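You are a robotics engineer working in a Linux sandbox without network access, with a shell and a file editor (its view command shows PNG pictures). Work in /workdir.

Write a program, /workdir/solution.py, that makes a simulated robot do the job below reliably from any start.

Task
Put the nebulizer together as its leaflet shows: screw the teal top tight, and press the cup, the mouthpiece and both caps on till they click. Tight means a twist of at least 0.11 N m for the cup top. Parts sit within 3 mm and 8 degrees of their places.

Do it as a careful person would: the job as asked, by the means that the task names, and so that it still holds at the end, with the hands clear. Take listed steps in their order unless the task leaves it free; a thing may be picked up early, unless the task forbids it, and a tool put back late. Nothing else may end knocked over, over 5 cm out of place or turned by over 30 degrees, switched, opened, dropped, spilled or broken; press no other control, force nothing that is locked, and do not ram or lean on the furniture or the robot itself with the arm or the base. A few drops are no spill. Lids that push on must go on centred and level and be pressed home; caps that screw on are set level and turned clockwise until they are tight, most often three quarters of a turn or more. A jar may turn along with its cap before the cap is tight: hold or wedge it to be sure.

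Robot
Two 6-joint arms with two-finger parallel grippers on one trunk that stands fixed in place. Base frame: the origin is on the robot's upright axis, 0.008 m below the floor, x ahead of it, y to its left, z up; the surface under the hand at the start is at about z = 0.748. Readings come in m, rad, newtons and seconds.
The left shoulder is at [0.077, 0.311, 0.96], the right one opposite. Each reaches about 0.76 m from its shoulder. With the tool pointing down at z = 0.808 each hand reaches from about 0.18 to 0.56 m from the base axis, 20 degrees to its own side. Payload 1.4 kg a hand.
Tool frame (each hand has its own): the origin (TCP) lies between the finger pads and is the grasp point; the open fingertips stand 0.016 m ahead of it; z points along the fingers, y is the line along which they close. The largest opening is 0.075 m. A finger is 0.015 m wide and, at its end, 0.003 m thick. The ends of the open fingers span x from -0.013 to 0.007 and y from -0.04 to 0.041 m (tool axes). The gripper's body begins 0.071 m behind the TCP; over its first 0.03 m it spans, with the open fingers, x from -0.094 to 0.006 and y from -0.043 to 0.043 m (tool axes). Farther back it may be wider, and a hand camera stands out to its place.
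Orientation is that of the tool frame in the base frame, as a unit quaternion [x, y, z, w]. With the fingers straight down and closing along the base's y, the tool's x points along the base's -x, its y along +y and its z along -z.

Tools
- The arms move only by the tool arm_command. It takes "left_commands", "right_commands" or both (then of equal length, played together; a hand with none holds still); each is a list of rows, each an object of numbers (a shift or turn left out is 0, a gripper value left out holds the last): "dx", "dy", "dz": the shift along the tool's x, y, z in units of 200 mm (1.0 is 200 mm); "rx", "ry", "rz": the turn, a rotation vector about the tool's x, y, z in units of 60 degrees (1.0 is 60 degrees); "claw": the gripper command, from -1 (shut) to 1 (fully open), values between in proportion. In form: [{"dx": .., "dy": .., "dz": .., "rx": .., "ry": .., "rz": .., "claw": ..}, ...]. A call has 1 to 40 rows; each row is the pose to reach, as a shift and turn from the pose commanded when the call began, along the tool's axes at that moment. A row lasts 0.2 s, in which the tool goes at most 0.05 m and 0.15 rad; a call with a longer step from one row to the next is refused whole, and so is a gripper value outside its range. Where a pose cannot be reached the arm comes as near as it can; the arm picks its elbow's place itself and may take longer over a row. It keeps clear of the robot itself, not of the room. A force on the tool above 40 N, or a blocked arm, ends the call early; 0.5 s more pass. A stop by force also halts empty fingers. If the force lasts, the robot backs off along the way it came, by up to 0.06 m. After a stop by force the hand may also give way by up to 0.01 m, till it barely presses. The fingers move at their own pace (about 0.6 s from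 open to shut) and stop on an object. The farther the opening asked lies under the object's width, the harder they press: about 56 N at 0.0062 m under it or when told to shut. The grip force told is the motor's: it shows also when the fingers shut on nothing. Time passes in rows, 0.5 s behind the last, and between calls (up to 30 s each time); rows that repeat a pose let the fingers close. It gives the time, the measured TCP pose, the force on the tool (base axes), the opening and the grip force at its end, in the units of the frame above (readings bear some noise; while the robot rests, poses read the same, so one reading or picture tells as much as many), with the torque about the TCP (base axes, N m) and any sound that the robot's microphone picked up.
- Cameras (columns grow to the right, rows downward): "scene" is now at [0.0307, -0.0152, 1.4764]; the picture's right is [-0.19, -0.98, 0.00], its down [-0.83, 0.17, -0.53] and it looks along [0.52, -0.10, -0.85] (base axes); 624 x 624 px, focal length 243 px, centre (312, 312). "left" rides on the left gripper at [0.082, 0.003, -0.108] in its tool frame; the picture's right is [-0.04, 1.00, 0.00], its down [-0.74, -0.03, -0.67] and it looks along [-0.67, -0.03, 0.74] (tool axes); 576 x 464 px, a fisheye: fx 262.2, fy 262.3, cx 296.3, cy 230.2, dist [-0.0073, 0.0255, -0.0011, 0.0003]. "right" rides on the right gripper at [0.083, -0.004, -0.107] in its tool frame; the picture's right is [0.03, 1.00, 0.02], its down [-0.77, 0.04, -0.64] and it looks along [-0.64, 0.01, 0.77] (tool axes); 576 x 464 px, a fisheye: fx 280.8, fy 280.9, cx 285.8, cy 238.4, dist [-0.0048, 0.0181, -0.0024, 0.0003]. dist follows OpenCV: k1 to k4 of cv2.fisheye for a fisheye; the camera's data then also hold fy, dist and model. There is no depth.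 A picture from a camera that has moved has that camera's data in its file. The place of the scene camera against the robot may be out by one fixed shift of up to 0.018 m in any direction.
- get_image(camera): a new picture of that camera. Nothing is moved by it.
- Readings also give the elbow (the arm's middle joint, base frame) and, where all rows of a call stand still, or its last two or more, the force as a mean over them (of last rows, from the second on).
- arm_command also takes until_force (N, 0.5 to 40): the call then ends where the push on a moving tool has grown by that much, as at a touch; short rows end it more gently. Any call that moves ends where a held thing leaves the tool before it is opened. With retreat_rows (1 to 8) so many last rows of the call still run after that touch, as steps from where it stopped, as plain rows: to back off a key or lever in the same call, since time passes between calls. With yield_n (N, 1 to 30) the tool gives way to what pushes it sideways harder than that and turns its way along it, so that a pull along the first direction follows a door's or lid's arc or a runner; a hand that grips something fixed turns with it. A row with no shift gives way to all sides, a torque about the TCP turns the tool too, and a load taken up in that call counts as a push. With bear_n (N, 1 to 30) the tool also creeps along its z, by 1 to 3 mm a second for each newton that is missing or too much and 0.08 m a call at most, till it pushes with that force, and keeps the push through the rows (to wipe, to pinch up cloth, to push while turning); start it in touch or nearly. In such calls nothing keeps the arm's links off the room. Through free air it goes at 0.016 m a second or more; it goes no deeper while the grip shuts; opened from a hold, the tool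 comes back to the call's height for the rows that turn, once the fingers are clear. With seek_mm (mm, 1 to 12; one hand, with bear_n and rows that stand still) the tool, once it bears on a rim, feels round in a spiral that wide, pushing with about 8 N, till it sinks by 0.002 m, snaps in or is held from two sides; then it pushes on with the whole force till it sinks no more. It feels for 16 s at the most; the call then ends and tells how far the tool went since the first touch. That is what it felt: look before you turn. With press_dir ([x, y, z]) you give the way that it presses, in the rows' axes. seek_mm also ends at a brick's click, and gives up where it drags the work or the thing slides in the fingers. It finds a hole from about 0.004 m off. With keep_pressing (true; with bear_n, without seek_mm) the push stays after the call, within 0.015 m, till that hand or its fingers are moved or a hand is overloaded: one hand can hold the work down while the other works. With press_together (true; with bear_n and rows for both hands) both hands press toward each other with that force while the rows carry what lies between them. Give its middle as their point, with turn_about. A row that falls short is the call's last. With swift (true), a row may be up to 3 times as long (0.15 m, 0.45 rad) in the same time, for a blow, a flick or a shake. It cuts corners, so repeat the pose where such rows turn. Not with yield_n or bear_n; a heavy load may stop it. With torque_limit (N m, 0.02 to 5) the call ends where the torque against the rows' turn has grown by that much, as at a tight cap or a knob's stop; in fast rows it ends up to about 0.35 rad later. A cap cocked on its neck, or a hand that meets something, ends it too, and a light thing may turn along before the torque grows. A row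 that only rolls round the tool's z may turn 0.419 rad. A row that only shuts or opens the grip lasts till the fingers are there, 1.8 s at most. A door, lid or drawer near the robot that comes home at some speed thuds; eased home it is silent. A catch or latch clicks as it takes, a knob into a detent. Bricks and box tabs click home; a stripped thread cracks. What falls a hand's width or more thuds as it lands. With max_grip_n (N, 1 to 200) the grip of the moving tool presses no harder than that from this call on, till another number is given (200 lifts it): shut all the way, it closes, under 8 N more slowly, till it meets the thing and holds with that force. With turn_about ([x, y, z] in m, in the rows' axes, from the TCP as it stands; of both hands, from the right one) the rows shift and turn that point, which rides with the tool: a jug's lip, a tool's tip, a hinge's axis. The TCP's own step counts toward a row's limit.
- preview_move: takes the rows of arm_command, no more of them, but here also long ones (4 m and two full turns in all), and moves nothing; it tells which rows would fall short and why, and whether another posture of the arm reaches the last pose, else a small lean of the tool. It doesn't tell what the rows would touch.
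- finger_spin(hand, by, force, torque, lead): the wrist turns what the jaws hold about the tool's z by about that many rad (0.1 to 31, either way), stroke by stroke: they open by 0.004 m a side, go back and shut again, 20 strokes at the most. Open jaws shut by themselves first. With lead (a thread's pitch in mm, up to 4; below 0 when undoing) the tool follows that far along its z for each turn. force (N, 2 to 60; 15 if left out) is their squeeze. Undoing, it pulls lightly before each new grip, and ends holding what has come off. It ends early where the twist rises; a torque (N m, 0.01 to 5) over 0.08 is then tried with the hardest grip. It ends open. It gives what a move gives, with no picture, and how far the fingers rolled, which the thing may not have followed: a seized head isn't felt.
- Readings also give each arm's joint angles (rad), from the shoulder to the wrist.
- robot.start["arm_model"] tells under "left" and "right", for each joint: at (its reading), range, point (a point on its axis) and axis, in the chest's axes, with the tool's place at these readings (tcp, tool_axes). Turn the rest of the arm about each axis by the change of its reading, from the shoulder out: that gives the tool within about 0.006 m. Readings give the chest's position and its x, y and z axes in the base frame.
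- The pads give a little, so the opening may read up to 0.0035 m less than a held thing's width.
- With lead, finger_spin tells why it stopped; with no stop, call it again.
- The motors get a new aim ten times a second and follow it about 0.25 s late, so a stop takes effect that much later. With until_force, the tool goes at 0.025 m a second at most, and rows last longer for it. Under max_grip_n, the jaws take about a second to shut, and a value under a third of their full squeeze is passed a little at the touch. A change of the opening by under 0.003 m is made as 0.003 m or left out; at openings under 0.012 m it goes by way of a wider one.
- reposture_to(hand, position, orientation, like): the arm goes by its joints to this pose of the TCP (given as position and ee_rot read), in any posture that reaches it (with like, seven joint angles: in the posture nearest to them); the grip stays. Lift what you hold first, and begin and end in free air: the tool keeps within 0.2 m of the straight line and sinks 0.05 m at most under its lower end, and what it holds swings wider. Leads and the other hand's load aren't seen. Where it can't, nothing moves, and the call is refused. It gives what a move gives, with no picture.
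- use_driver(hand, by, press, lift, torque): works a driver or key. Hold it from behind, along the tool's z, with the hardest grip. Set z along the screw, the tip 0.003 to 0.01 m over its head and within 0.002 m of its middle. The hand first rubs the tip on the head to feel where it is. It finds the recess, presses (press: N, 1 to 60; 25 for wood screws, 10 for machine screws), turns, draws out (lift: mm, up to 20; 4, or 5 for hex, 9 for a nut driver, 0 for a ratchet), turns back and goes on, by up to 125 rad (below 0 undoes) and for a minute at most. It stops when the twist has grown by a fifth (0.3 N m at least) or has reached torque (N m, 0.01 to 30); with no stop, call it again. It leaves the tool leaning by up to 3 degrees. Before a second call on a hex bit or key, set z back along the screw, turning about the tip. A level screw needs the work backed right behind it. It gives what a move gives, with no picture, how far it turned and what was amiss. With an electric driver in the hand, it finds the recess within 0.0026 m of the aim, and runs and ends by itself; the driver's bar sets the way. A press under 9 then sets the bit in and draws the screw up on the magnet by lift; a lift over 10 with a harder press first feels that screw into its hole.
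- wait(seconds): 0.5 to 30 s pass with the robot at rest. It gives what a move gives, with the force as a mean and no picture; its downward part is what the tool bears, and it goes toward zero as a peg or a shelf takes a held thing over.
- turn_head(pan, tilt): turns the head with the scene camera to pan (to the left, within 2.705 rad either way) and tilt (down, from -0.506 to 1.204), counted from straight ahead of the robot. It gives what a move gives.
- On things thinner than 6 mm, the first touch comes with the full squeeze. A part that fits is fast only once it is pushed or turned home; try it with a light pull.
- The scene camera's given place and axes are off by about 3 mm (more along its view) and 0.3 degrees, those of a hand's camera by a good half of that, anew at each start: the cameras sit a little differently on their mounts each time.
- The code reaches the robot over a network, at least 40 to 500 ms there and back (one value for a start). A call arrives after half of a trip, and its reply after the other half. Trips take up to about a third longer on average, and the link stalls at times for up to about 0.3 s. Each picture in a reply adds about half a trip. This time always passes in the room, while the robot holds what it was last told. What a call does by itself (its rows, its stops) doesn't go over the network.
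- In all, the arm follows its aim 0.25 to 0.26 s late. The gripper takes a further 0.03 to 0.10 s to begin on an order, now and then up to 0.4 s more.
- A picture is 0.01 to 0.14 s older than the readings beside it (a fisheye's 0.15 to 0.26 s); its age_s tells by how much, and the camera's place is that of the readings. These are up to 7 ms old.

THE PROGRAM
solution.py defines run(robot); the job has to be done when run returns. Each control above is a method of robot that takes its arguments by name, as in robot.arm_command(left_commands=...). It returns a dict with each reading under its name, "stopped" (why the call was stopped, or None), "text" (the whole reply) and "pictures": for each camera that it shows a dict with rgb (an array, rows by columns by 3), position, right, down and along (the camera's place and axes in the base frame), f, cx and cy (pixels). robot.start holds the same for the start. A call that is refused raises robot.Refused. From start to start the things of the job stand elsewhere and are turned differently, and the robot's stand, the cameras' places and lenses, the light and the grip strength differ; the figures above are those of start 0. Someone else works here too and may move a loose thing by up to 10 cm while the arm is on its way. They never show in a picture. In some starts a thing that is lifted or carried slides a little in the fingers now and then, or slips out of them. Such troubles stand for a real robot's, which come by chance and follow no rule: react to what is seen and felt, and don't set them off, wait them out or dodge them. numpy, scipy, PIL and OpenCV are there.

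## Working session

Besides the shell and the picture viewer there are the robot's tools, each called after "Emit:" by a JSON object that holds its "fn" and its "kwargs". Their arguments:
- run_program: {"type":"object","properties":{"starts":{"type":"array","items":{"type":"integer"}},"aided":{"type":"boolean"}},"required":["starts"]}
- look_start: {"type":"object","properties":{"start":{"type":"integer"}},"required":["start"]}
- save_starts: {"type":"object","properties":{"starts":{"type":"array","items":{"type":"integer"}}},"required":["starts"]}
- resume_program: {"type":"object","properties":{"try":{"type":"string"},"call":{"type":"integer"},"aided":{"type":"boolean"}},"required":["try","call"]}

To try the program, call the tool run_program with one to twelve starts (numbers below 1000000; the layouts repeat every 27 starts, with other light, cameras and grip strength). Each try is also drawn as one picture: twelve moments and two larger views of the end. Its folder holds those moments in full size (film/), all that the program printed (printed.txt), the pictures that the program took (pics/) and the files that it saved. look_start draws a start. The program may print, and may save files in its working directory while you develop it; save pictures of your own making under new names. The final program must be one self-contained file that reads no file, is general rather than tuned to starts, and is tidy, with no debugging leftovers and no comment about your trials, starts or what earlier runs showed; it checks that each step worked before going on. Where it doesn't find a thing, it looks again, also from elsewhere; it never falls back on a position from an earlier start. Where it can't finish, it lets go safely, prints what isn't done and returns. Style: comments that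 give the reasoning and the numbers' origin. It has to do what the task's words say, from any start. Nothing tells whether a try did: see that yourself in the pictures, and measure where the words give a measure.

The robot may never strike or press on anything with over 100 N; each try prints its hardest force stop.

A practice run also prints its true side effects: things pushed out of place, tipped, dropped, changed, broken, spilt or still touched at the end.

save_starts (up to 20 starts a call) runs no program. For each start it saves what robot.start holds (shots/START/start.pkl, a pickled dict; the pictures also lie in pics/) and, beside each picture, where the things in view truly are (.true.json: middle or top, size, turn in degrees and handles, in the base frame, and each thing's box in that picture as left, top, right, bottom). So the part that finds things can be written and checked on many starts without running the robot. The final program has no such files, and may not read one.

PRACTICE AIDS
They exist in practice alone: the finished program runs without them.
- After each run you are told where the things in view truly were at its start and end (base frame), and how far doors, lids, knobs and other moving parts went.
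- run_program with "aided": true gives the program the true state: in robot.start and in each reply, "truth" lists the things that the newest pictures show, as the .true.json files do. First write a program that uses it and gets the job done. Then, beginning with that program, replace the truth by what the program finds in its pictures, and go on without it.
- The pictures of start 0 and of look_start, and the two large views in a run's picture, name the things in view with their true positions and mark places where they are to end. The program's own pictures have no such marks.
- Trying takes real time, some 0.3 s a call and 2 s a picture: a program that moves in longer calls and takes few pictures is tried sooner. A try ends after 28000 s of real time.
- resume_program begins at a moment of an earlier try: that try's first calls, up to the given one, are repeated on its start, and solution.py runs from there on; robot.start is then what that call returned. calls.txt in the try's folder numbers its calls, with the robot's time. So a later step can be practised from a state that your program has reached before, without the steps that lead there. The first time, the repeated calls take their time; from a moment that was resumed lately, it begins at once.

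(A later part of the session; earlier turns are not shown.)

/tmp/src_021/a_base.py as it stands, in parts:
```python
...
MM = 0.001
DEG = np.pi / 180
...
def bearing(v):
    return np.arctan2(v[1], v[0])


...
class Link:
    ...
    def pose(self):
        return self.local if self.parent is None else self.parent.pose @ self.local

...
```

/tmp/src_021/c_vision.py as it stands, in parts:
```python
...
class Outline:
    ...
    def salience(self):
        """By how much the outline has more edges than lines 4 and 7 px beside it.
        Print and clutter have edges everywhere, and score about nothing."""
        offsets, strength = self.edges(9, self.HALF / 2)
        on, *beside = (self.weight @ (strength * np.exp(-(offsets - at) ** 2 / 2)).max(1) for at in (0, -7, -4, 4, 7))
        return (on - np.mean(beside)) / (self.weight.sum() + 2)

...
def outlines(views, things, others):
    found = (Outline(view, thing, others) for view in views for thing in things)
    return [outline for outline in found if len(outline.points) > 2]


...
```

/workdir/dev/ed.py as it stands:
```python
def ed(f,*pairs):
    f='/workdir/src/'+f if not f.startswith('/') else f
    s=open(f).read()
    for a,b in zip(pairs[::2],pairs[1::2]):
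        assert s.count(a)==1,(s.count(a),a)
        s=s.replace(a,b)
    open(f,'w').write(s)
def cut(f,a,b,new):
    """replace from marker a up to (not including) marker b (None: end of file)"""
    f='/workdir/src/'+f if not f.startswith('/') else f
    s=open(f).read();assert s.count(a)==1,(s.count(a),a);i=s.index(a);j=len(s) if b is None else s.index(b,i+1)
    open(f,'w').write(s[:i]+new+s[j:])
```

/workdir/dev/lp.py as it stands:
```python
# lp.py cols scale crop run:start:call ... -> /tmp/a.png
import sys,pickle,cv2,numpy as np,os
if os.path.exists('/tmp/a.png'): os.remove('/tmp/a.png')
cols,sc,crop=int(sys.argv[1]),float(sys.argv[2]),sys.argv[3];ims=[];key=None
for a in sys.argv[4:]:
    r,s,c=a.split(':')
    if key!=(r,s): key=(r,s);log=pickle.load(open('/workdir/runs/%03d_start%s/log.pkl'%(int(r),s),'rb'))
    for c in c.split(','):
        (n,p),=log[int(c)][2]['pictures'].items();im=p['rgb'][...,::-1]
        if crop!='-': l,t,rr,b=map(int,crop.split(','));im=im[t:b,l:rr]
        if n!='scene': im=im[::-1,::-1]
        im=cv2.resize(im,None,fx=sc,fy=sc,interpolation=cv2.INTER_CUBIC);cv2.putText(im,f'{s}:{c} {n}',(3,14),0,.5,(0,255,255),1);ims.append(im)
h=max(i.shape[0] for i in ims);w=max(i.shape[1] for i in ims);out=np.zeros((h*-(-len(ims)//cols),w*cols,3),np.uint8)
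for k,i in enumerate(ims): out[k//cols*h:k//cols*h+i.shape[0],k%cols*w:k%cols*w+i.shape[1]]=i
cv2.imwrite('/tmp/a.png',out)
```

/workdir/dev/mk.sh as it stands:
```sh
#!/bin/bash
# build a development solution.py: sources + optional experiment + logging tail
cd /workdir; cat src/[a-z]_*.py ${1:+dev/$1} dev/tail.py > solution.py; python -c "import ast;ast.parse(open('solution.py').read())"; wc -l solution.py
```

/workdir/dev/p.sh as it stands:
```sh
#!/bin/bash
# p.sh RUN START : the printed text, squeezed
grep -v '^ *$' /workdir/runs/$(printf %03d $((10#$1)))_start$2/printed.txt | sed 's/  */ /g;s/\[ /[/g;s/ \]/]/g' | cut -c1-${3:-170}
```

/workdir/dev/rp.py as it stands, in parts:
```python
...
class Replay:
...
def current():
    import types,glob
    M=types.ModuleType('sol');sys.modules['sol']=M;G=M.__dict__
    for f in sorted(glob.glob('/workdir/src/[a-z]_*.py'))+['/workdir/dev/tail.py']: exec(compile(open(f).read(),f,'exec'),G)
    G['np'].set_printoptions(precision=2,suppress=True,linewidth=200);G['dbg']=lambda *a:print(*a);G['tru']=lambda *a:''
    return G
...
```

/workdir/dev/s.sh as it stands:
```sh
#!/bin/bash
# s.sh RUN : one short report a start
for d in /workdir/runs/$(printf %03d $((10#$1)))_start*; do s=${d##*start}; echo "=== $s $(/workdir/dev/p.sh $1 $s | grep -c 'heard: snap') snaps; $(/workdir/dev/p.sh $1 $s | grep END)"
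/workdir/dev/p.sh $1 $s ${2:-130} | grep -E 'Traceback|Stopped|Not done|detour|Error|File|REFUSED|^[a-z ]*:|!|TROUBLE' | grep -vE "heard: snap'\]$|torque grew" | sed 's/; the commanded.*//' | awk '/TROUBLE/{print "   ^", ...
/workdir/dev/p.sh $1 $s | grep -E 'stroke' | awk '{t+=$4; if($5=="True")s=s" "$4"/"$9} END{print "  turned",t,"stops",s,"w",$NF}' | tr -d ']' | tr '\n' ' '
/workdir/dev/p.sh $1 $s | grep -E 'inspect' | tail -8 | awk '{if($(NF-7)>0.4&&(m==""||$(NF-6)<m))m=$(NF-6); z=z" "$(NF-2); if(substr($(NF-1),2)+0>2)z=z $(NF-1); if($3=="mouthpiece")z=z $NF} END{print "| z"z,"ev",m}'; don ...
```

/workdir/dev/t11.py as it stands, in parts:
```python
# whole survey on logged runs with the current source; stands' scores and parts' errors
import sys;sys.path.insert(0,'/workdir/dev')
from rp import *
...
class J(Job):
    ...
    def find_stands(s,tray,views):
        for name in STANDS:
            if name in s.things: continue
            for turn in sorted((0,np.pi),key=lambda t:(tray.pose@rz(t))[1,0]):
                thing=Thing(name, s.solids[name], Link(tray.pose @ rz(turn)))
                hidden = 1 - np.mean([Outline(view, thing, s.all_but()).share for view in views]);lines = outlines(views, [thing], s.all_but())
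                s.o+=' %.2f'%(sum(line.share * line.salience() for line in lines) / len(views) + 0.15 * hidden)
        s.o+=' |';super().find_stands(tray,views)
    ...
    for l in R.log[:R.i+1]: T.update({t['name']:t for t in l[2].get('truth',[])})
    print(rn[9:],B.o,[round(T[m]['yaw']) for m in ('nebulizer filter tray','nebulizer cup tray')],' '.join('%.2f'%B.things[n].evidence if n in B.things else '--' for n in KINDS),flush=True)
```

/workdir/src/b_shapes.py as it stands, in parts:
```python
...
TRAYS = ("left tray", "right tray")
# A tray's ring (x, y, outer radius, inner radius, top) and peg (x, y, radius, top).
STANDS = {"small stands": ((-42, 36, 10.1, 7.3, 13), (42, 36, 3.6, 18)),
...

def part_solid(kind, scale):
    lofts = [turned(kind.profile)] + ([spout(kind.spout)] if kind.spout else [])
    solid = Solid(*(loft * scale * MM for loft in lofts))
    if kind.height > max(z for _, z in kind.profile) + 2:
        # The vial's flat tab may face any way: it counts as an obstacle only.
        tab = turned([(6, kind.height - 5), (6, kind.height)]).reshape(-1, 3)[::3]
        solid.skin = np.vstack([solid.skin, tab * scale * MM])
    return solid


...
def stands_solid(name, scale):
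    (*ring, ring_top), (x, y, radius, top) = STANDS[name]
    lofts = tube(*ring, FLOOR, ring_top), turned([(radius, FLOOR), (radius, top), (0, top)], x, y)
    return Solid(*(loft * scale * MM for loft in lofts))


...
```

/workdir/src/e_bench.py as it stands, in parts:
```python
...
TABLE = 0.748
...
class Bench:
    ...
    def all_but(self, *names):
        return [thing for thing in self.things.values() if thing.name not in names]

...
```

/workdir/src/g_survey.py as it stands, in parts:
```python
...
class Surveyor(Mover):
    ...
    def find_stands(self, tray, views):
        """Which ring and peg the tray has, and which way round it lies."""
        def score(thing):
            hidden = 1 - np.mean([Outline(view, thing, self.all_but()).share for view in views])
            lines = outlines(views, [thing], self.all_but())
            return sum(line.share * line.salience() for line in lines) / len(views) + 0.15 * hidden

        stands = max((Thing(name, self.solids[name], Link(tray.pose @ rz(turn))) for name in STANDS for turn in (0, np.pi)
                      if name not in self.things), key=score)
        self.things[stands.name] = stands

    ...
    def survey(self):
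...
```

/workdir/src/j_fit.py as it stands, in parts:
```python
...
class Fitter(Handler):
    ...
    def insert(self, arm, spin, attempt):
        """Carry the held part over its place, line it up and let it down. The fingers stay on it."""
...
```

```bash
cd /workdir; cat > /tmp/f1.py <<'E'
import sys;sys.path.insert(0,'/workdir/dev')
from ed import *
cut('b_shapes.py',"# A tray's ring","\n\ndef part_solid",'''# A tray's ring (x, y, outer radius, inner radius, top) and peg (x, y, radius, top),
# under the names of the parts that they are for.
STANDS = {"small stands": {"saline vial": (-42, 36, 10.1, 7.3, 13), "mist baffle": (42, 36, 3.6, 18)},
          "large stands": {"medicine cup": (-42, -34.4, 14.8, 9.3, 21), "mouthpiece": (42, 36.4, 10.1, 19)}}
''')
ed('b_shapes.py','(x, y, radius, top) = STANDS[name]','(x, y, radius, top) = STANDS[name].values()')
cut('g_survey.py','''        """Which ring and peg the tray has''','''        stands = max(''','''        """Which ring and peg the tray has, and which way round it lies. Grey on grey,
        they show faintly. So it also counts that their parts stand where they
        would be, and that the tray would face the same way as the compressor."""
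        def score(thing):
            edges = sum(line.share * line.salience() for line in outlines(views, [thing], self.all_but())) / len(views)
            taken = sum(norm((inv(thing.pose) @ self.things[part].pose)[:2, 3] / self.scale / MM - stand[:2]) < 8
                        for part, stand in STANDS[thing.name].items() if part in self.things)
            return edges + 0.15 * taken + 0.05 * thing.pose[:3, 0] @ self.compressor.pose[:3, 0]

''')
ed('/workdir/dev/t11.py','''                s.o+=' %.2f'%(sum(line.share * line.salience() for line in lines) / len(views) + 0.15 * hidden)''','''                s.o+=' %.2f'%(sum(line.share * line.salience() for line in lines) / len(views))''',
'''[round(T[m]['yaw']) for m in ('nebulizer filter tray','nebulizer cup tray')]''','''[(round(T[m]['yaw']-bearing(B.things[s].pose[:2,0])/DEG),round(norm(T[m]['centre'][:2]-B.things[s].pose[:2,3])*1e3)) for m,s in zip(('nebulizer filter tray','nebulizer cup tray'),STANDS)]''')
E
python /tmp/f1.py; export OMP_NUM_THREADS=1 OPENBLAS_NUM_THREADS=1; L=$(cd runs; ls -d 021_start{77,80,93} 022_start{105,108,120} 020_start{73,86}); (echo $L | xargs -n 4 -P 2 timeout 570 python dev/t11.py) 2>&1 | cut -c1-150
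```

```text
93  0.17 0.11 -0.01 -0.02 | 0.19 0.15 | [(0, 14), (0, 13)] 0.45 0.45 0.42 0.42 0.57 0.39 0.50 0.59
73  0.30 -0.01 0.01 -0.02 | 0.02 0.03 | [(1, 12), (0, 14)] 0.46 0.45 0.46 0.40 0.50 0.43 0.41 0.54
86  0.13 0.07 -0.01 -0.03 | 0.16 0.05 | [(0, 15), (1, 19)] 0.45 0.42 0.40 0.40 0.58 0.47 0.40 0.54
105  0.14 0.02 -0.02 -0.04 | -0.02 0.04 | [(0, 13), (-1, 12)] 0.46 0.48 0.42 0.27 0.59 0.38 0.34 0.29
108  0.05 0.02 -0.00 -0.03 | 0.07 0.11 | [(0, 6), (0, 8)] 0.38 0.38 0.38 0.40 0.44 0.40 0.42 0.60
77  0.08 0.02 0.01 -0.04 | 0.02 -0.01 | [(0, 11), (0, 7)] 0.42 0.42 0.38 0.34 0.53 0.42 0.38 0.58
120  0.07 0.01 -0.04 0.01 | 0.22 0.08 | [(-1, 14), (-1, 5)] 0.44 0.47 0.43 0.35 0.58 0.36 0.36 0.57
80  0.12 0.05 -0.03 -0.03 | 0.12 0.05 | [(0, 11), (0, 13)] 0.41 0.43 0.44 0.34 0.47 0.40 0.40 0.60
```

```bash
cd /workdir; dev/mk.sh
```

```text
2167 solution.py
```

Emit:
{"fn": "run_program", "kwargs": {"starts": [105,85,137,140,142,144,146,149,152,155,158,161], "aided": true}}

```text
start 105: the program ran to its end; ended at 971 s after 680 calls; force stops 0; side effects: none; picture: runs/023_start105/film.png
truly, at the start (base frame, m): nebulizer compressor middle [0.555, 0.002, 0.779], turned -91.0 degrees; air filter middle [0.497, 0.191, 0.756], turned -30.0 degrees; saline vial middle [0.519, 0.238, 0.768], turned 2.0 degrees; mist baffle middle [0.529, 0.165, 0.766], turned 165.0 degrees; filter cap middle [0.495, 0.265, 0.759], turned 48.0 degrees; medicine cup middle [0.527, -0.205, 0.763], turned 50.0 degrees; cup top middle [0.507, -0.288, 0.764], turned -65.0 degrees; mouthpiece middle [0.572, -0.267, 0.768], turned -176.0 degrees; valve cap middle [0.564, -0.191, 0.751], turned 46.0 degrees; nebulizer cup tray middle [0.531, -0.251, 0.749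], turned -84.0 degrees
truly, at the end (base frame, m): nebulizer compressor middle [0.555, 0.002, 0.779], turned -91.0 degrees; saline vial middle [0.529, 0.058, 0.825], turned -28.0 degrees; mist baffle middle [0.563, -0.046, 0.849], turned 138.0 degrees; filter cap middle [0.582, 0.058, 0.816], turned 35.0 degrees; medicine cup middle [0.563, -0.046, 0.832], turned 135.0 degrees; cup top middle [0.563, -0.046, 0.871], turned -20.0 degrees; mouthpiece middle [0.542, -0.046, 0.902], turned -90.0 degrees; valve cap middle [0.563, -0.046, 0.928], turned 78.0 degrees; nebulizer cup tray middle [0.528, -0.251, 0.749], turned -83.0 degrees; nebulizer filter tray middle [0.528, 0.212, 0.748], turned -86.0 degrees

start 85: the program ran to its end; ended at 869 s after 580 calls; force stops 0; side effects: none; picture: runs/023_start85/film.png
truly, at the start (base frame, m): nebulizer compressor middle [0.557, 0.043, 0.785], turned -88.0 degrees; air filter middle [0.456, 0.204, 0.763], turned 94.0 degrees; saline vial middle [0.52, 0.24, 0.774], turned 52.0 degrees; mist baffle middle [0.533, 0.177, 0.772], turned -77.0 degrees; filter cap middle [0.494, 0.282, 0.766], turned 145.0 degrees; medicine cup middle [0.531, -0.24, 0.77], turned 103.0 degrees; cup top middle [0.543, -0.343, 0.767], turned 108.0 degrees; mouthpiece middle [0.572, -0.198, 0.774], turned -158.0 degrees; valve cap middle [0.538, -0.144, 0.758], turned 95.0 degrees; nebulizer filter tray middle [0.505, 0.241, 0.755], turned -85.0 degrees; nebulizer cup tray middle [0.531, -0.194, 0.757], turned -68.0 degrees
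truly, at the end (base frame, m): nebulizer compressor middle [0.557, 0.043, 0.785], turned -88.0 degrees; saline vial middle [0.528, 0.096, 0.829], turned 41.0 degrees; mist baffle middle [0.567, -0.003, 0.853], turned -106.0 degrees; filter cap middle [0.58, 0.098, 0.821], turned 115.0 degrees; medicine cup middle [0.567, -0.003, 0.836], turned -90.0 degrees; cup top middle [0.567, -0.003, 0.874], turned -150.0 degrees; mouthpiece middle [0.547, -0.003, 0.904], turned -90.0 degrees; valve cap middle [0.567, -0.003, 0.928], turned 95.0 degrees; nebulizer filter tray middle [0.505, 0.241, 0.755], turned -85.0 degrees; nebulizer cup tray middle [0.529, -0.194, 0.757], turned -69.0 degrees

start 137: the program ran to its end; ended at 917 s after 626 calls; force stops 0; side effects: none; picture: runs/023_start137/film.png
truly, at the start (base frame, m): nebulizer compressor middle [0.535, 0.073, 0.778], turned -86.0 degrees; air filter middle [0.432, 0.266, 0.754], turned -81.0 degrees; saline vial middle [0.468, 0.358, 0.766], turned 97.0 degrees; mist baffle middle [0.477, 0.291, 0.764], turned -109.0 degrees; filter cap middle [0.432, 0.339, 0.757], turned 144.0 degrees; medicine cup middle [0.526, -0.089, 0.77], turned 178.0 degrees; cup top middle [0.522, -0.158, 0.762], turned -110.0 degrees; mouthpiece middle [0.597, -0.152, 0.766], turned 179.0 degrees; valve cap middle [0.611, -0.09, 0.749], turned -168.0 degrees; nebulizer filter tray middle [0.462, 0.313, 0.746], turned -81.0 degrees
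truly, at the end (base frame, m): nebulizer compressor middle [0.535, 0.073, 0.778], turned -85.0 degrees; saline vial middle [0.503, 0.127, 0.823], turned 72.0 degrees; mist baffle middle [0.546, 0.025, 0.847], turned -134.0 degrees; filter cap middle [0.557, 0.131, 0.814], turned 124.0 degrees; medicine cup middle [0.547, 0.026, 0.83], turned -164.0 degrees; cup top middle [0.547, 0.026, 0.87], turned 151.0 degrees; mouthpiece middle [0.526, 0.023, 0.901], turned -84.0 degrees; valve cap middle [0.547, 0.025, 0.926], turned -148.0 degrees; nebulizer filter tray middle [0.462, 0.313, 0.746], turned -81.0 degrees

start 140: the program ran to its end; ended at 992 s after 677 calls; force stops 0; side effects: none; picture: runs/023_start140/film.png
truly, at the start (base frame, m): nebulizer compressor middle [0.551, -0.011, 0.771], turned -89.0 degrees; air filter middle [0.44, 0.179, 0.748], turned -72.0 degrees; saline vial middle [0.445, 0.247, 0.76], turned 65.0 degrees; mist baffle middle [0.483, 0.19, 0.758], turned 110.0 degrees; filter cap middle [0.416, 0.277, 0.751], turned 5.0 degrees; medicine cup middle [0.52, -0.179, 0.764], turned -137.0 degrees; cup top middle [0.565, -0.333, 0.752], turned -76.0 degrees; mouthpiece middle [0.586, -0.208, 0.749], turned -177.0 degrees; valve cap middle [0.592, -0.139, 0.744], turned 167.0 degrees; nebulizer filter tray middle [0.461, 0.228, 0.741], turned -72.0 degrees; nebulizer cup tray middle [0.56, -0.212, 0.742], turned -78.0 degrees
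truly, at the end (base frame, m): nebulizer compressor middle [0.551, -0.011, 0.771], turned -89.0 degrees; saline vial middle [0.523, 0.041, 0.815], turned 54.0 degrees; mist baffle middle [0.559, -0.057, 0.838], turned 96.0 degrees; filter cap middle [0.575, 0.043, 0.806], turned -26.0 degrees; medicine cup middle [0.56, -0.057, 0.822], turned -121.0 degrees; cup top middle [0.56, -0.057, 0.859], turned 15.0 degrees; mouthpiece middle [0.54, -0.057, 0.889], turned -91.0 degrees; valve cap middle [0.56, -0.057, 0.913], turned 152.0 degrees; nebulizer filter tray middle [0.461, 0.228, 0.741], turned -72.0 degrees; nebulizer cup tray middle [0.557, -0.213, 0.742], turned -77.0 degrees; grey wash basket middle [0.674, 0.519, 0.783], turned -76.0 degrees

start 142: the program ran to its end; ended at 1435 s after 807 calls; force stops 0; side effects: none; picture: runs/023_start142/film.png
truly, at the start (base frame, m): nebulizer compressor middle [0.503, -0.004, 0.789], turned -82.0 degrees; air filter middle [0.427, 0.236, 0.766], turned -142.0 degrees; saline vial middle [0.514, 0.27, 0.778], turned 85.0 degrees; mist baffle middle [0.491, 0.202, 0.776], turned -53.0 degrees; filter cap middle [0.477, 0.282, 0.769], turned 114.0 degrees; medicine cup middle [0.456, -0.196, 0.781], turned 88.0 degrees; cup top middle [0.48, -0.256, 0.774], turned 83.0 degrees; mouthpiece middle [0.55, -0.239, 0.767], turned -92.0 degrees; valve cap middle [0.563, -0.157, 0.761], turned 131.0 degrees; nebulizer filter tray middle [0.473, 0.234, 0.759], turned -97.0 degrees; nebulizer cup tray middle [0.517, -0.228, 0.76], turned -84.0 degrees
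truly, at the end (base frame, m): nebulizer compressor middle [0.503, -0.004, 0.789], turned -82.0 degrees; saline vial middle [0.469, 0.047, 0.834], turned 45.0 degrees; mist baffle middle [0.517, -0.049, 0.857], turned -59.0 degrees; filter cap middle [0.521, 0.054, 0.825], turned 107.0 degrees; medicine cup middle [0.517, -0.049, 0.841], turned 101.0 degrees; cup top middle [0.517, -0.049, 0.879], turned 121.0 degrees; mouthpiece middle [0.497, -0.053, 0.909], turned -81.0 degrees; valve cap middle [0.518, -0.049, 0.934], turned 54.0 degrees; nebulizer filter tray middle [0.471, 0.234, 0.759], turned -97.0 degrees; nebulizer cup tray middle [0.512, -0.229, 0.76], turned -85.0 degrees

start 144: the program ran to its end; ended at 1072 s after 628 calls; force stops 0; side effects: none; picture: runs/023_start144/film.png
truly, at the start (base frame, m): nebulizer compressor middle [0.537, 0.055, 0.774], turned -76.0 degrees; air filter middle [0.415, 0.243, 0.751], turned 68.0 degrees; saline vial middle [0.496, 0.254, 0.763], turned 157.0 degrees; mist baffle middle [0.484, 0.197, 0.761], turned 166.0 degrees; filter cap middle [0.415, 0.292, 0.754], turned 81.0 degrees; medicine cup middle [0.49, -0.21, 0.758], turned -80.0 degrees; cup top middle [0.54, -0.332, 0.755], turned 69.0 degrees; mouthpiece middle [0.567, -0.196, 0.762], turned -174.0 degrees; valve cap middle [0.543, -0.127, 0.746], turned -87.0 degrees; nebulizer filter tray middle [0.475, 0.252, 0.743], turned -83.0 degrees; nebulizer cup tray middle [0.527, -0.18, 0.744], turned -84.0 degrees
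truly, at the end (base frame, m): nebulizer compressor middle [0.537, 0.055, 0.774], turned -76.0 degrees; saline vial middle [0.497, 0.102, 0.819], turned 141.0 degrees; mist baffle middle [0.556, 0.01, 0.843], turned 149.0 degrees; filter cap middle [0.549, 0.115, 0.81], turned 65.0 degrees; medicine cup middle [0.556, 0.01, 0.826], turned -166.0 degrees; cup top middle [0.556, 0.01, 0.865], turned -152.0 degrees; mouthpiece middle [0.536, 0.006, 0.896], turned -79.0 degrees; valve cap middle [0.557, 0.011, 0.921], turned -87.0 degrees; nebulizer filter tray middle [0.472, 0.252, 0.743], turned -83.0 degrees; nebulizer cup tray middle [0.525, -0.181, 0.744], turned -85.0 degrees

start 146: the program ran to its end; ended at 843 s after 564 calls; force stops 0; side effects: none; picture: runs/023_start146/film.png
truly, at the start (base frame, m): nebulizer compressor middle [0.56, -0.032, 0.786], turned -84.0 degrees; air filter middle [0.508, 0.15, 0.762], turned -89.0 degrees; saline vial middle [0.56, 0.217, 0.774], turned -171.0 degrees; mist baffle middle [0.595, 0.128, 0.772], turned -36.0 degrees; filter cap middle [0.512, 0.224, 0.765], turned -63.0 degrees; medicine cup middle [0.472, -0.22, 0.778], turned -87.0 degrees; cup top middle [0.498, -0.392, 0.766], turned 89.0 degrees; mouthpiece middle [0.551, -0.282, 0.774], turned -177.0 degrees; valve cap middle [0.522, -0.207, 0.756], turned -176.0 degrees; nebulizer cup tray middle [0.51, -0.263, 0.755], turned -87.0 degrees; nebulizer filter tray middle [0.545, 0.195, 0.753], turned -89.0 degrees
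truly, at the end (base frame, m): nebulizer compressor middle [0.56, -0.032, 0.786], turned -84.0 degrees; saline vial middle [0.524, 0.023, 0.834], turned 153.0 degrees; mist baffle middle [0.574, -0.081, 0.86], turned -59.0 degrees; filter cap middle [0.581, 0.03, 0.825], turned -72.0 degrees; medicine cup middle [0.574, -0.081, 0.842], turned -68.0 degrees; cup top middle [0.574, -0.081, 0.883], turned 68.0 degrees; mouthpiece middle [0.552, -0.082, 0.916], turned -88.0 degrees; valve cap middle [0.574, -0.081, 0.942], turned -154.0 degrees; nebulizer cup tray middle [0.506, -0.264, 0.755], turned -86.0 degrees; nebulizer filter tray middle [0.545, 0.195, 0.753], turned -89.0 degrees

start 149: the program ran to its end; ended at 872 s after 607 calls; force stops 0; side effects: none; picture: runs/023_start149/film.png
truly, at the start (base frame, m): nebulizer compressor middle [0.518, -0.001, 0.79], turned -87.0 degrees; air filter middle [0.474, 0.183, 0.765], turned 90.0 degrees; saline vial middle [0.513, 0.285, 0.778], turned 83.0 degrees; mist baffle middle [0.517, 0.184, 0.776], turned 30.0 degrees; filter cap middle [0.47, 0.282, 0.768], turned 4.0 degrees; medicine cup middle [0.447, -0.224, 0.782], turned -70.0 degrees; cup top middle [0.509, -0.385, 0.77], turned 167.0 degrees; mouthpiece middle [0.538, -0.258, 0.777], turned -160.0 degrees; valve cap middle [0.522, -0.188, 0.76], turned -155.0 degrees; nebulizer cup tray middle [0.494, -0.252, 0.759], turned -70.0 degrees; nebulizer filter tray middle [0.49, 0.216, 0.757], turned -89.0 degrees
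truly, at the end (base frame, m): nebulizer compressor middle [0.517, -0.001, 0.79], turned -88.0 degrees; saline vial middle [0.487, 0.055, 0.836], turned 55.0 degrees; mist baffle middle [0.527, -0.049, 0.861], turned 2.0 degrees; filter cap middle [0.542, 0.058, 0.827], turned -25.0 degrees; medicine cup middle [0.528, -0.05, 0.843], turned -45.0 degrees; cup top middle [0.528, -0.05, 0.883], turned -147.0 degrees; mouthpiece middle [0.506, -0.051, 0.915], turned -87.0 degrees; valve cap middle [0.528, -0.049, 0.941], turned -123.0 degrees; nebulizer cup tray middle [0.491, -0.252, 0.759], turned -70.0 degrees; nebulizer filter tray middle [0.49, 0.217, 0.757], turned -89.0 degrees

start 152: the program ran to its end; ended at 901 s after 546 calls; force stops 0; side effects: none; picture: runs/023_start152/film.png
truly, at the start (base frame, m): nebulizer compressor middle [0.508, -0.014, 0.786], turned -99.0 degrees; air filter middle [0.501, 0.184, 0.761], turned -88.0 degrees; saline vial middle [0.509, 0.329, 0.77], turned 86.0 degrees; mist baffle middle [0.579, 0.231, 0.772], turned 150.0 degrees; filter cap middle [0.499, 0.291, 0.764], turned 65.0 degrees; medicine cup middle [0.422, -0.149, 0.777], turned -51.0 degrees; cup top middle [0.44, -0.345, 0.765], turned -24.0 degrees; mouthpiece middle [0.5, -0.25, 0.774], turned 169.0 degrees; valve cap middle [0.509, -0.179, 0.756], turned 155.0 degrees; nebulizer cup tray middle [0.464, -0.222, 0.754], turned -101.0 degrees; nebulizer filter tray middle [0.538, 0.231, 0.752], turned -88.0 degrees
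truly, at the end (base frame, m): nebulizer compressor middle [0.508, -0.014, 0.786], turned -99.0 degrees; saline vial middle [0.488, 0.05, 0.835], turned 57.0 degrees; mist baffle middle [0.508, -0.065, 0.861], turned 125.0 degrees; filter cap middle [0.545, 0.041, 0.825], turned 8.0 degrees; medicine cup middle [0.509, -0.066, 0.843], turned -46.0 degrees; cup top middle [0.509, -0.066, 0.885], turned -128.0 degrees; mouthpiece middle [0.486, -0.063, 0.918], turned -97.0 degrees; valve cap middle [0.509, -0.066, 0.945], turned 163.0 degrees; nebulizer cup tray middle [0.464, -0.223, 0.754], turned -101.0 degrees; nebulizer filter tray middle [0.538, 0.231, 0.752], turned -88.0 degrees

start 155: the program ran to its end; ended at 978 s after 585 calls; force stops 0; side effects: none; picture: runs/023_start155/film.png
truly, at the start (base frame, m): nebulizer compressor middle [0.54, 0.021, 0.769], turned -107.0 degrees; air filter middle [0.551, 0.237, 0.747], turned 70.0 degrees; saline vial middle [0.615, 0.342, 0.758], turned -150.0 degrees; mist baffle middle [0.606, 0.259, 0.756], turned -132.0 degrees; filter cap middle [0.561, 0.305, 0.75], turned -126.0 degrees; medicine cup middle [0.451, -0.122, 0.762], turned -104.0 degrees; cup top middle [0.425, -0.294, 0.751], turned 63.0 degrees; mouthpiece middle [0.502, -0.195, 0.758], turned 166.0 degrees; valve cap middle [0.514, -0.115, 0.742], turned 64.0 degrees; nebulizer cup tray middle [0.472, -0.168, 0.741], turned -104.0 degrees
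truly, at the end (base frame, m): nebulizer compressor middle [0.54, 0.021, 0.769], turned -107.0 degrees; saline vial middle [0.531, 0.078, 0.811], turned -166.0 degrees; mist baffle middle [0.534, -0.024, 0.834], turned -166.0 degrees; filter cap middle [0.578, 0.064, 0.803], turned -142.0 degrees; medicine cup middle [0.535, -0.024, 0.818], turned -108.0 degrees; cup top middle [0.535, -0.024, 0.854], turned -53.0 degrees; mouthpiece middle [0.516, -0.019, 0.883], turned -104.0 degrees; valve cap middle [0.535, -0.024, 0.906], turned 16.0 degrees; nebulizer cup tray middle [0.47, -0.168, 0.741], turned -103.0 degrees; nebulizer filter tray middle [0.576, 0.286, 0.739], turned -104.0 degrees; folded blue pajama top middle [0.671, -0.495, 0.762], turned -103.0 degrees; folded blue pajama top middle [0.682, -0.493, 0.741], turned -106.0 degrees

start 158: the program ran to its end; ended at 1110 s after 654 calls; force stops 0; side effects: none; picture: runs/023_start158/film.png
truly, at the start (base frame, m): nebulizer compressor middle [0.554, -0.083, 0.787], turned -75.0 degrees; air filter middle [0.498, 0.109, 0.762], turned -79.0 degrees; saline vial middle [0.525, 0.222, 0.775], turned -155.0 degrees; mist baffle middle [0.54, 0.142, 0.773], turned -159.0 degrees; filter cap middle [0.497, 0.189, 0.766], turned -71.0 degrees; medicine cup middle [0.488, -0.27, 0.779], turned -82.0 degrees; cup top middle [0.584, -0.422, 0.767], turned -126.0 degrees; mouthpiece middle [0.572, -0.324, 0.775], turned -172.0 degrees; valve cap middle [0.575, -0.255, 0.757], turned 94.0 degrees; nebulizer cup tray middle [0.53, -0.309, 0.756], turned -82.0 degrees; nebulizer filter tray middle [0.527, 0.16, 0.754], turned -79.0 degrees
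truly, at the end (base frame, m): nebulizer compressor middle [0.554, -0.083, 0.787], turned -75.0 degrees; saline vial middle [0.511, -0.034, 0.835], turned -173.0 degrees; mist baffle middle [0.575, -0.13, 0.861], turned 171.0 degrees; filter cap middle [0.565, -0.019, 0.826], turned -101.0 degrees; medicine cup middle [0.576, -0.13, 0.843], turned -70.0 degrees; cup top middle [0.576, -0.13, 0.884], turned 135.0 degrees; mouthpiece middle [0.554, -0.135, 0.917], turned -75.0 degrees; valve cap middle [0.575, -0.13, 0.943], turned 124.0 degrees; nebulizer cup tray middle [0.526, -0.31, 0.756], turned -81.0 degrees; nebulizer filter tray middle [0.527, 0.16, 0.754], turned -79.0 degrees

start 161: the program ran to its end; ended at 911 s after 584 calls; force stops 0; side effects: none; picture: runs/023_start161/film.png
truly, at the start (base frame, m): nebulizer compressor middle [0.512, -0.145, 0.786], turned -96.0 degrees; air filter middle [0.48, 0.059, 0.762], turned -101.0 degrees; saline vial middle [0.506, 0.083, 0.774], turned -20.0 degrees; mist baffle middle [0.535, 0.031, 0.772], turned -19.0 degrees; filter cap middle [0.522, 0.159, 0.765], turned -67.0 degrees; medicine cup middle [0.424, -0.342, 0.769], turned 146.0 degrees; cup top middle [0.39, -0.48, 0.766], turned 176.0 degrees; mouthpiece middle [0.485, -0.373, 0.774], turned 178.0 degrees; valve cap middle [0.474, -0.291, 0.756], turned -154.0 degrees; nebulizer cup tray middle [0.447, -0.351, 0.755], turned -92.0 degrees
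truly, at the end (base frame, m): nebulizer compressor middle [0.512, -0.146, 0.786], turned -96.0 degrees; saline vial middle [0.491, -0.085, 0.832], turned -43.0 degrees; mist baffle middle [0.515, -0.195, 0.857], turned -43.0 degrees; filter cap middle [0.545, -0.092, 0.823], turned -101.0 degrees; medicine cup middle [0.515, -0.195, 0.839], turned 178.0 degrees; cup top middle [0.515, -0.195, 0.879], turned 120.0 degrees; mouthpiece middle [0.494, -0.193, 0.911], turned -96.0 degrees; valve cap middle [0.515, -0.195, 0.937], turned 169.0 degrees; nebulizer cup tray middle [0.446, -0.351, 0.755], turned -92.0 degrees
```

```bash
cd /workdir; dev/s.sh 23 2>&1 | cut -c1-200
```

```text
=== 105 4 snaps; END calls 681 pics 146 cpu 387
[208] detour 6.6
mist baffle: the mist baffle is no longer where it was < [357] take_hold
  turned -697.51 stops  -51.2/-0.09 -1.93/-0.11 w 19.8 | z 60.9 60.9 60.9 64.8 86.8 110.8 137.7y1 180.7 ev 0.24
=== 137 4 snaps; END calls 627 pics 136 cpu 147
  turned -852.99 stops  -22.79/-0.07 -2.14/-0.14 w 19.6 | z 60.8 60.8 60.7 64.7 86.7 111.6 138.5y1 180.4 ev 0.38
=== 140 4 snaps; END calls 678 pics 149 cpu 472
[437] detour 11.89
  turned -663.47 stops  -56.35/-0.11 -1.73/-0.18 w 19.2 | z 60.7 60.8 61.2 65.4 87.1 110.9 138.0y-2 179.9 ev 0.33
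=== 142 4 snaps; END calls 808 pics 179 cpu 162
saline vial: the saline vial has not gone into its place < [202] bring
saline vial: the saline vial has not gone into its place < [240] bring
saline vial: the saline vial has not gone into its place < [280] bring
  turned -702.98 stops  -102.85/-0.11 -3.68/-0.11 w 19.2 | z 60.2 60.3 60.4 64.5 85.8 110.2 136.7y1 179.1 ev 0.35
=== 144 4 snaps; END calls 629 pics 135 cpu 153
  turned -656.86 stops  -41.21/-0.07 -8.32/-0.13 w 19.7 | z 60.7 60.7 60.8 64.9 87.0 111.3 138.6y-3 180.8 ev 0.31
=== 146 4 snaps; END calls 565 pics 133 cpu 142
  turned -755.07 stops  -11.31/-0.12 -1.93/-0.18 w 21.2 | z 61.0 60.9 60.4 65.0 87.1 110.9 138.3y-4 179.9 ev 0.24
=== 149 4 snaps; END calls 608 pics 132 cpu 144
 !471 stopped in row 1 (right hand): the held thing left the tool
  turned -723 stops  -4.99/-0.15 -3.13/-0.11 w 20.0 | z 60.8 60.7 60.4 64.2 86.7 110.1 137.1y1 179.4 ev 0.28
=== 152 4 snaps; END calls 547 pics 131 cpu 136
  turned -853.03 stops  -120.48/-0.08 -2.23/-0.18 w 21.3 | z 60.7 60.5 60.8 65.3 87.1 111.4 138.2y2 180.4 ev 0.32
=== 155 4 snaps; END calls 586 pics 133 cpu 148
 !420 stopped in row 1 (right hand): the held thing left the tool
  turned -866.86 stops  -84.74/-0.07 -4.91/-0.06 w 18.2 | z 61.0 61.2 60.8 65.3 87.4 110.8 137.9y3 179.6 ev 0.33
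=== 158 4 snaps; END calls 655 pics 141 cpu 146
 !456 stopped in row 1 (right hand): the held thing left the tool
valve cap: the valve cap is no longer where it was < [573] take_hold
  turned -849.6 stops  -50.1/-0.13 -2.58/-0.14 w 20.9 | z 61.6 61.5 61.0 65.5 87.6 111.3 138.5y0 180.0 ev 0.26
=== 161 4 snaps; END calls 585 pics 134 cpu 146
  turned -812.62 stops  -13.86/-0.11 -6.62/-0.18 w 20.1 | z 61.1 61.1 60.8 64.7 87.2 110.7 137.9y0 180.2 ev 0.28
=== 85 4 snaps; END calls 581 pics 135 cpu 151
  turned -646.11 stops  -63.84/-0.08 -2.13/-0.14 w 18.9 | z 61.4 61.5 60.8 65.1 87.6 111.3 138.4y-2 180.2 ev 0.2
```

```bash
cd /workdir; dev/p.sh 23 142 170 | awk '/== saline/{f=1} /== medic/{f=0} f' | grep -v TROUBLE | grep -v slide | head -40; for s in 105:mist 158:valve; do echo; dev/p.sh 23 ${s%:*} 170 | awk -v n=${s#*:} '$2=="==" && $3==n{f=1} f' | head -4; done
```

```text
[156] == saline vial ('left', 14, 29, 3.5)
[160] ms [0.34 0.21 0.74] [-0.3 -1.6 0.3] [1.4 0.1 0.1 0.2 0.1 0.] E -220.2 78.9 11.1 t1 y84 T -218.3 77.6 3.5 t0 y167
[167] ms [0.3 0.19 0.62] [-0.4 0.5 0.6] [0.5 -0.2 0.1 0.4 0.1 -0.] E -219.9 79.4 11.2 t1 y84 T -218.3 77.6 3.5 t0 y167
[168] grip 12.7 13.77 13.4
[179] ms [0.25 0.34 0.87 0.63] [-0.1 1.2 -0.4] [0.7 0.6 -0.3] [-2.1 -0.1 0.9 -0.2 2.3 0.] E -4.9 -0.9 115.4 t2 y46 T -4.4 -0.8 104.2 t1 y129
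[183] ms [0.22 0.33 0.87 0.64] [1. 0.3 1.4] [0. 0.3 -0.] [-0.1 -0. 0.1 -0.1 -0. 0.] E -0.8 0.4 87.0 t1 y45 T -0.1 0.7 75.7 t0 y127
[187] ms [0.22 0.34 0.87 0.65] [-1.1 -0.1 -1.2] [0. 0.1 0.1] [-0.5 0.1 0.5 -0.1 -0.9 0.] E 0.2 0.7 83.2 t1 y45 T 0.9 0.5 71.6 t1 y127
[200] lowered 13 rubs 3 stalled 8.21 [-0.35 0.26 -9.52] T 0.9 0.5 60.4 t0 y127
[202] ms [0.11 0.42 0.87 0.64] [-0.3 -0. -0.5] [-0. 0.1 -0.1] [-0.1 -0.1 0.6 -0.2 -0.2 0.] E 0.2 -0.0 71.9 t1 y44 T 0.9 0.5 60.4 t0 y127
saline vial: the saline vial has not gone into its place
[219] ms [0.26 0.34 0.77 0.68] [-0. 1.4 -0.1] [0.2 0.2 -0.1] [0.2 0. -0.3 0.3 0.8 0.] E -4.3 -1.4 113.1 t1 y45 T -3.4 -0.9 101.1 t2 y127
[223] ms [0.24 0.38 0.77 0.68] [-0.2 0.6 -0.2] [-0. 0.1 0.] [0.4 0. -0.4 -0. 0.8 0.] E 0.6 1.2 88.5 t1 y45 T 1.1 1.5 77.7 t0 y127
[227] ms [0.2 0.39 0.76 0.68] [-0. -0.2 0.] [-0.1 0.1 0.1] [0.2 -0.1 -0.2 -0.4 0.9 0.] E 0.7 -0.1 80.6 t2 y45 T 0.8 -0.5 69.6 t0 y127
[238] lowered 11 rubs 3 stalled 10.58 [-0.35 -0.24 -8.77] T 0.9 0.5 60.4 t0 y127
[240] ms [0.15 0.39 0.74 0.7] [-0.1 -0.5 -0.9] [0.1 0. -0.2] [-0. -0. 0.4 -0.3 -0.2 0.] E 0.6 0.4 71.3 t1 y45 T 0.9 0.5 60.4 t0 y127
saline vial: the saline vial has not gone into its place
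[258] ms [0.27 0.37 0.87 0.72] [-0.1 2.6 -0.2] [-0.1 0.7 -0.2] [0.2 0.2 -0.1 0.4 0.2 0.] E -5.0 3.1 112.4 t1 y31 T -4.8 3.4 101.1 t1 y112
[264] ms [0.28 0.37 0.86 0.7] [-0.3 0.2 0.4] [0.4 0.1 0.] [0.4 0. -0.5 0.1 0.9 0.] E 0.9 -0.5 86.0 t1 y30 T 0.8 -0.5 75.7 t2 y112
[268] ms [0.25 0.35 0.85 0.7] [0.3 -0.4 -0.2] [0.3 -0.1 0.1] [0.1 -0. 0. -0.2 -0.2 0.] E 1.1 -0.3 81.4 t1 y30 T 0.8 -0.5 71.6 t2 y112
[278] lowered 10 rubs 3 stalled 7.52 [-0.58 0.22 -8.98] T 0.9 0.5 60.4 t1 y112
[280] ms [0.12 0.27 0.83 0.72] [-0.7 -0.3 -0.1] [0.2 -0.2 -0.1] [0. -0.2 0.5 -0.4 0.4 0.] E 1.5 0.2 70.9 t1 y30 T 0.9 0.5 60.4 t1 y112
saline vial: the saline vial has not gone into its place
[309] lowered 16 rubs 0 stalled 7.55 [-0.75 1.56 -16.88] T 90.4 -144.5 -0.6 t1 y104
[326] find saline vial 0.45 [333.66 -58.83 768.52] 1.0
[326] == saline vial ('left', 14, 29, 3.5)
[330] ms [0.34 0.6 0.75] [1.2 2.8 1.9] [0.2 0.5 0. 0. -0. -0.1] E 90.3 -145.1 1.0 t1 y82 T 90.4 -144.5 -0.6 t0 y104
[339] ms [0.16 0.36 0.71] [-1.2 -0.1 1.4] [0.7 0.3 -0. -0.5 0.3 0.1] E 90.0 -144.3 1.0 t1 y82 T 90.4 -144.5 -0.6 t0 y104
[344] grip 13.0 13.77 14.4
[355] ms [0.29 0.46 0.87 0.65] [-1. 0. 0.1] [0.4 -0.5 0.4] [0.8 -0.1 -0.6 -0. -1.6 0.] E 2.1 0.0 111.1 t2 y105 T 2.9 0.3 109.2 t1 y127
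[359] ms [0.36 0.47 0.87 0.66] [0.1 -0.4 -0.2] [0. 0.1 -0.] [-0.2 0.1 -1. -0.3 -0.7 0.] E -0.4 -1.7 86.8 t0 y105 T 0.6 -1.5 85.9 t1 y127
[367] ms [0.3 0.46 0.87 0.66] [-0.1 0. -0.] [-0. 0.1 0.] [-0.2 0. -0.1 -0.3 -0.5 0.] E -0.6 -0.3 78.1 t1 y105 T -0.2 -0.3 76.7 t2 y127
[379] lowered 12 rubs 0 stalled 2.51 [0.01 0.49 -0.48] T 0.9 0.5 60.4 t1 y127
[381] ms [0.01 0.17 0.87 0.65] [0.1 0.5 0.1] [0.1 0.4 -0.] [0.2 -0. 0.6 0. -0.2 0.] E -0.3 0.3 62.0 t1 y105 T 0.9 0.5 60.4 t1 y127
[391] ms [0.29 0.46 0.87 0.65] [0.3 -0.7 0.8] [0. 0.1 0.] [-0.3 0.1 -0.4 -0.3 -0.1 0.] E -0.3 0.2 61.6 t0 y105 T -0.1 0.7 60.4 t0 y127

[353] == mist baffle ('left', 49, 47, 5.1)
[357] ms [0.02 0.62 0.66] [1.7 0.6 -1.3] [1.3 -0.4 0.6 0.3 0.1 -0.] E -209.6 -35.3 3.8 t1 y93 T -276.6 -17.3 4.0 t0 y-98
mist baffle: the mist baffle is no longer where it was
[357] TROUBLE take_hold

[563] == valve cap ('right', 49, 21, 7.1)
[567] ms [0.53 0.63 0.43] [-1.1 -1.8 1.2] [-2. -0.5 0.5 0.7 -1.1 0.7] E 114.9 -34.2 4.0 t2 y74 T 112.8 -35.8 4.3 t0 y170
[573] ms [0.1 0.37 0.42] [-0.6 1.1 0.2] [0.1 -0.3 0.1 -0.3 0.1 -0.1] E 115.2 -34.1 4.1 t2 y74 T 112.8 -35.8 4.3 t0 y170
valve cap: the valve cap is no longer where it was
```

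```bash
cd /workdir; cat > /tmp/e6.py <<'E'
import sys;sys.path.insert(0,'/workdir/dev')
from rp import *
G=current();G['dbg']=lambda *a:print(*a);globals().update({k:v for k,v in G.items() if not k.startswith('__') and k!='run'})
class J(Job):
    def assessed(s,name,pose,views,centre,closely):
        p=super().assessed(name,pose,views,centre,closely)
        if name=='saline vial' and p.evidence>.15: print(closely,(pose[:3,3]-[0,0,TABLE])*1e3,(p.pose[:3,3]-[0,0,TABLE])*1e3,round(p.pose[2,2],2),round(p.evidence,2))
        return p
    def align(s,views,things):
        super().align(views,things);print('align',[(t.name,round((t.pose[2,3]-TABLE)*1e3,1)) for t in things])
B=J(Replay('023_start142',23))
try: B.survey()
except End: pass
E
python /tmp/e6.py | sed 's/np.float64//g' | cut -c1-170; python dev/lp.py 3 1 - 23:142:20,167 23:158:573
```

```text
align [('left tray', (2.1))]
False [513.4  273.89   3.54] [512.79 273.07   6.17] 1.0 0.25
True [512.79 273.07   6.17] [510.4  273.3   10.02] 1.0 0.35
find mist baffle 0.5511588227232695 [485.77 204.43 774.01] 1.0
align [('left tray', (2.0)), ('mist baffle', (3.4))]
True [510.4  273.3   10.02] [509.97 273.36  10.83] 1.0 0.35
find filter cap 0.4608406304915685 [472.64 285.57 767.11] 1.0
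align [('left tray', (1.9)), ('mist baffle', (3.4)), ('filter cap', (3.5))]
True [509.97 273.36  10.83] [509.67 273.48  10.8 ] 1.0 0.34
find air filter 0.39220154297566096 [422.43 239.03 764.43] 1.0
align [('left tray', (1.9)), ('mist baffle', (3.3)), ('filter cap', (3.5)), ('air filter', (3.6))]
True [509.67 273.48  10.8 ] [509.7  273.52  10.81] 1.0 0.34
find saline vial 0.34224622738650884 [509.22 273.42 778.34] 1.0
align [('left tray', (1.9)), ('mist baffle', (3.3)), ('filter cap', (3.4)), ('air filter', (3.6)), ('saline vial', (10.8))]
```

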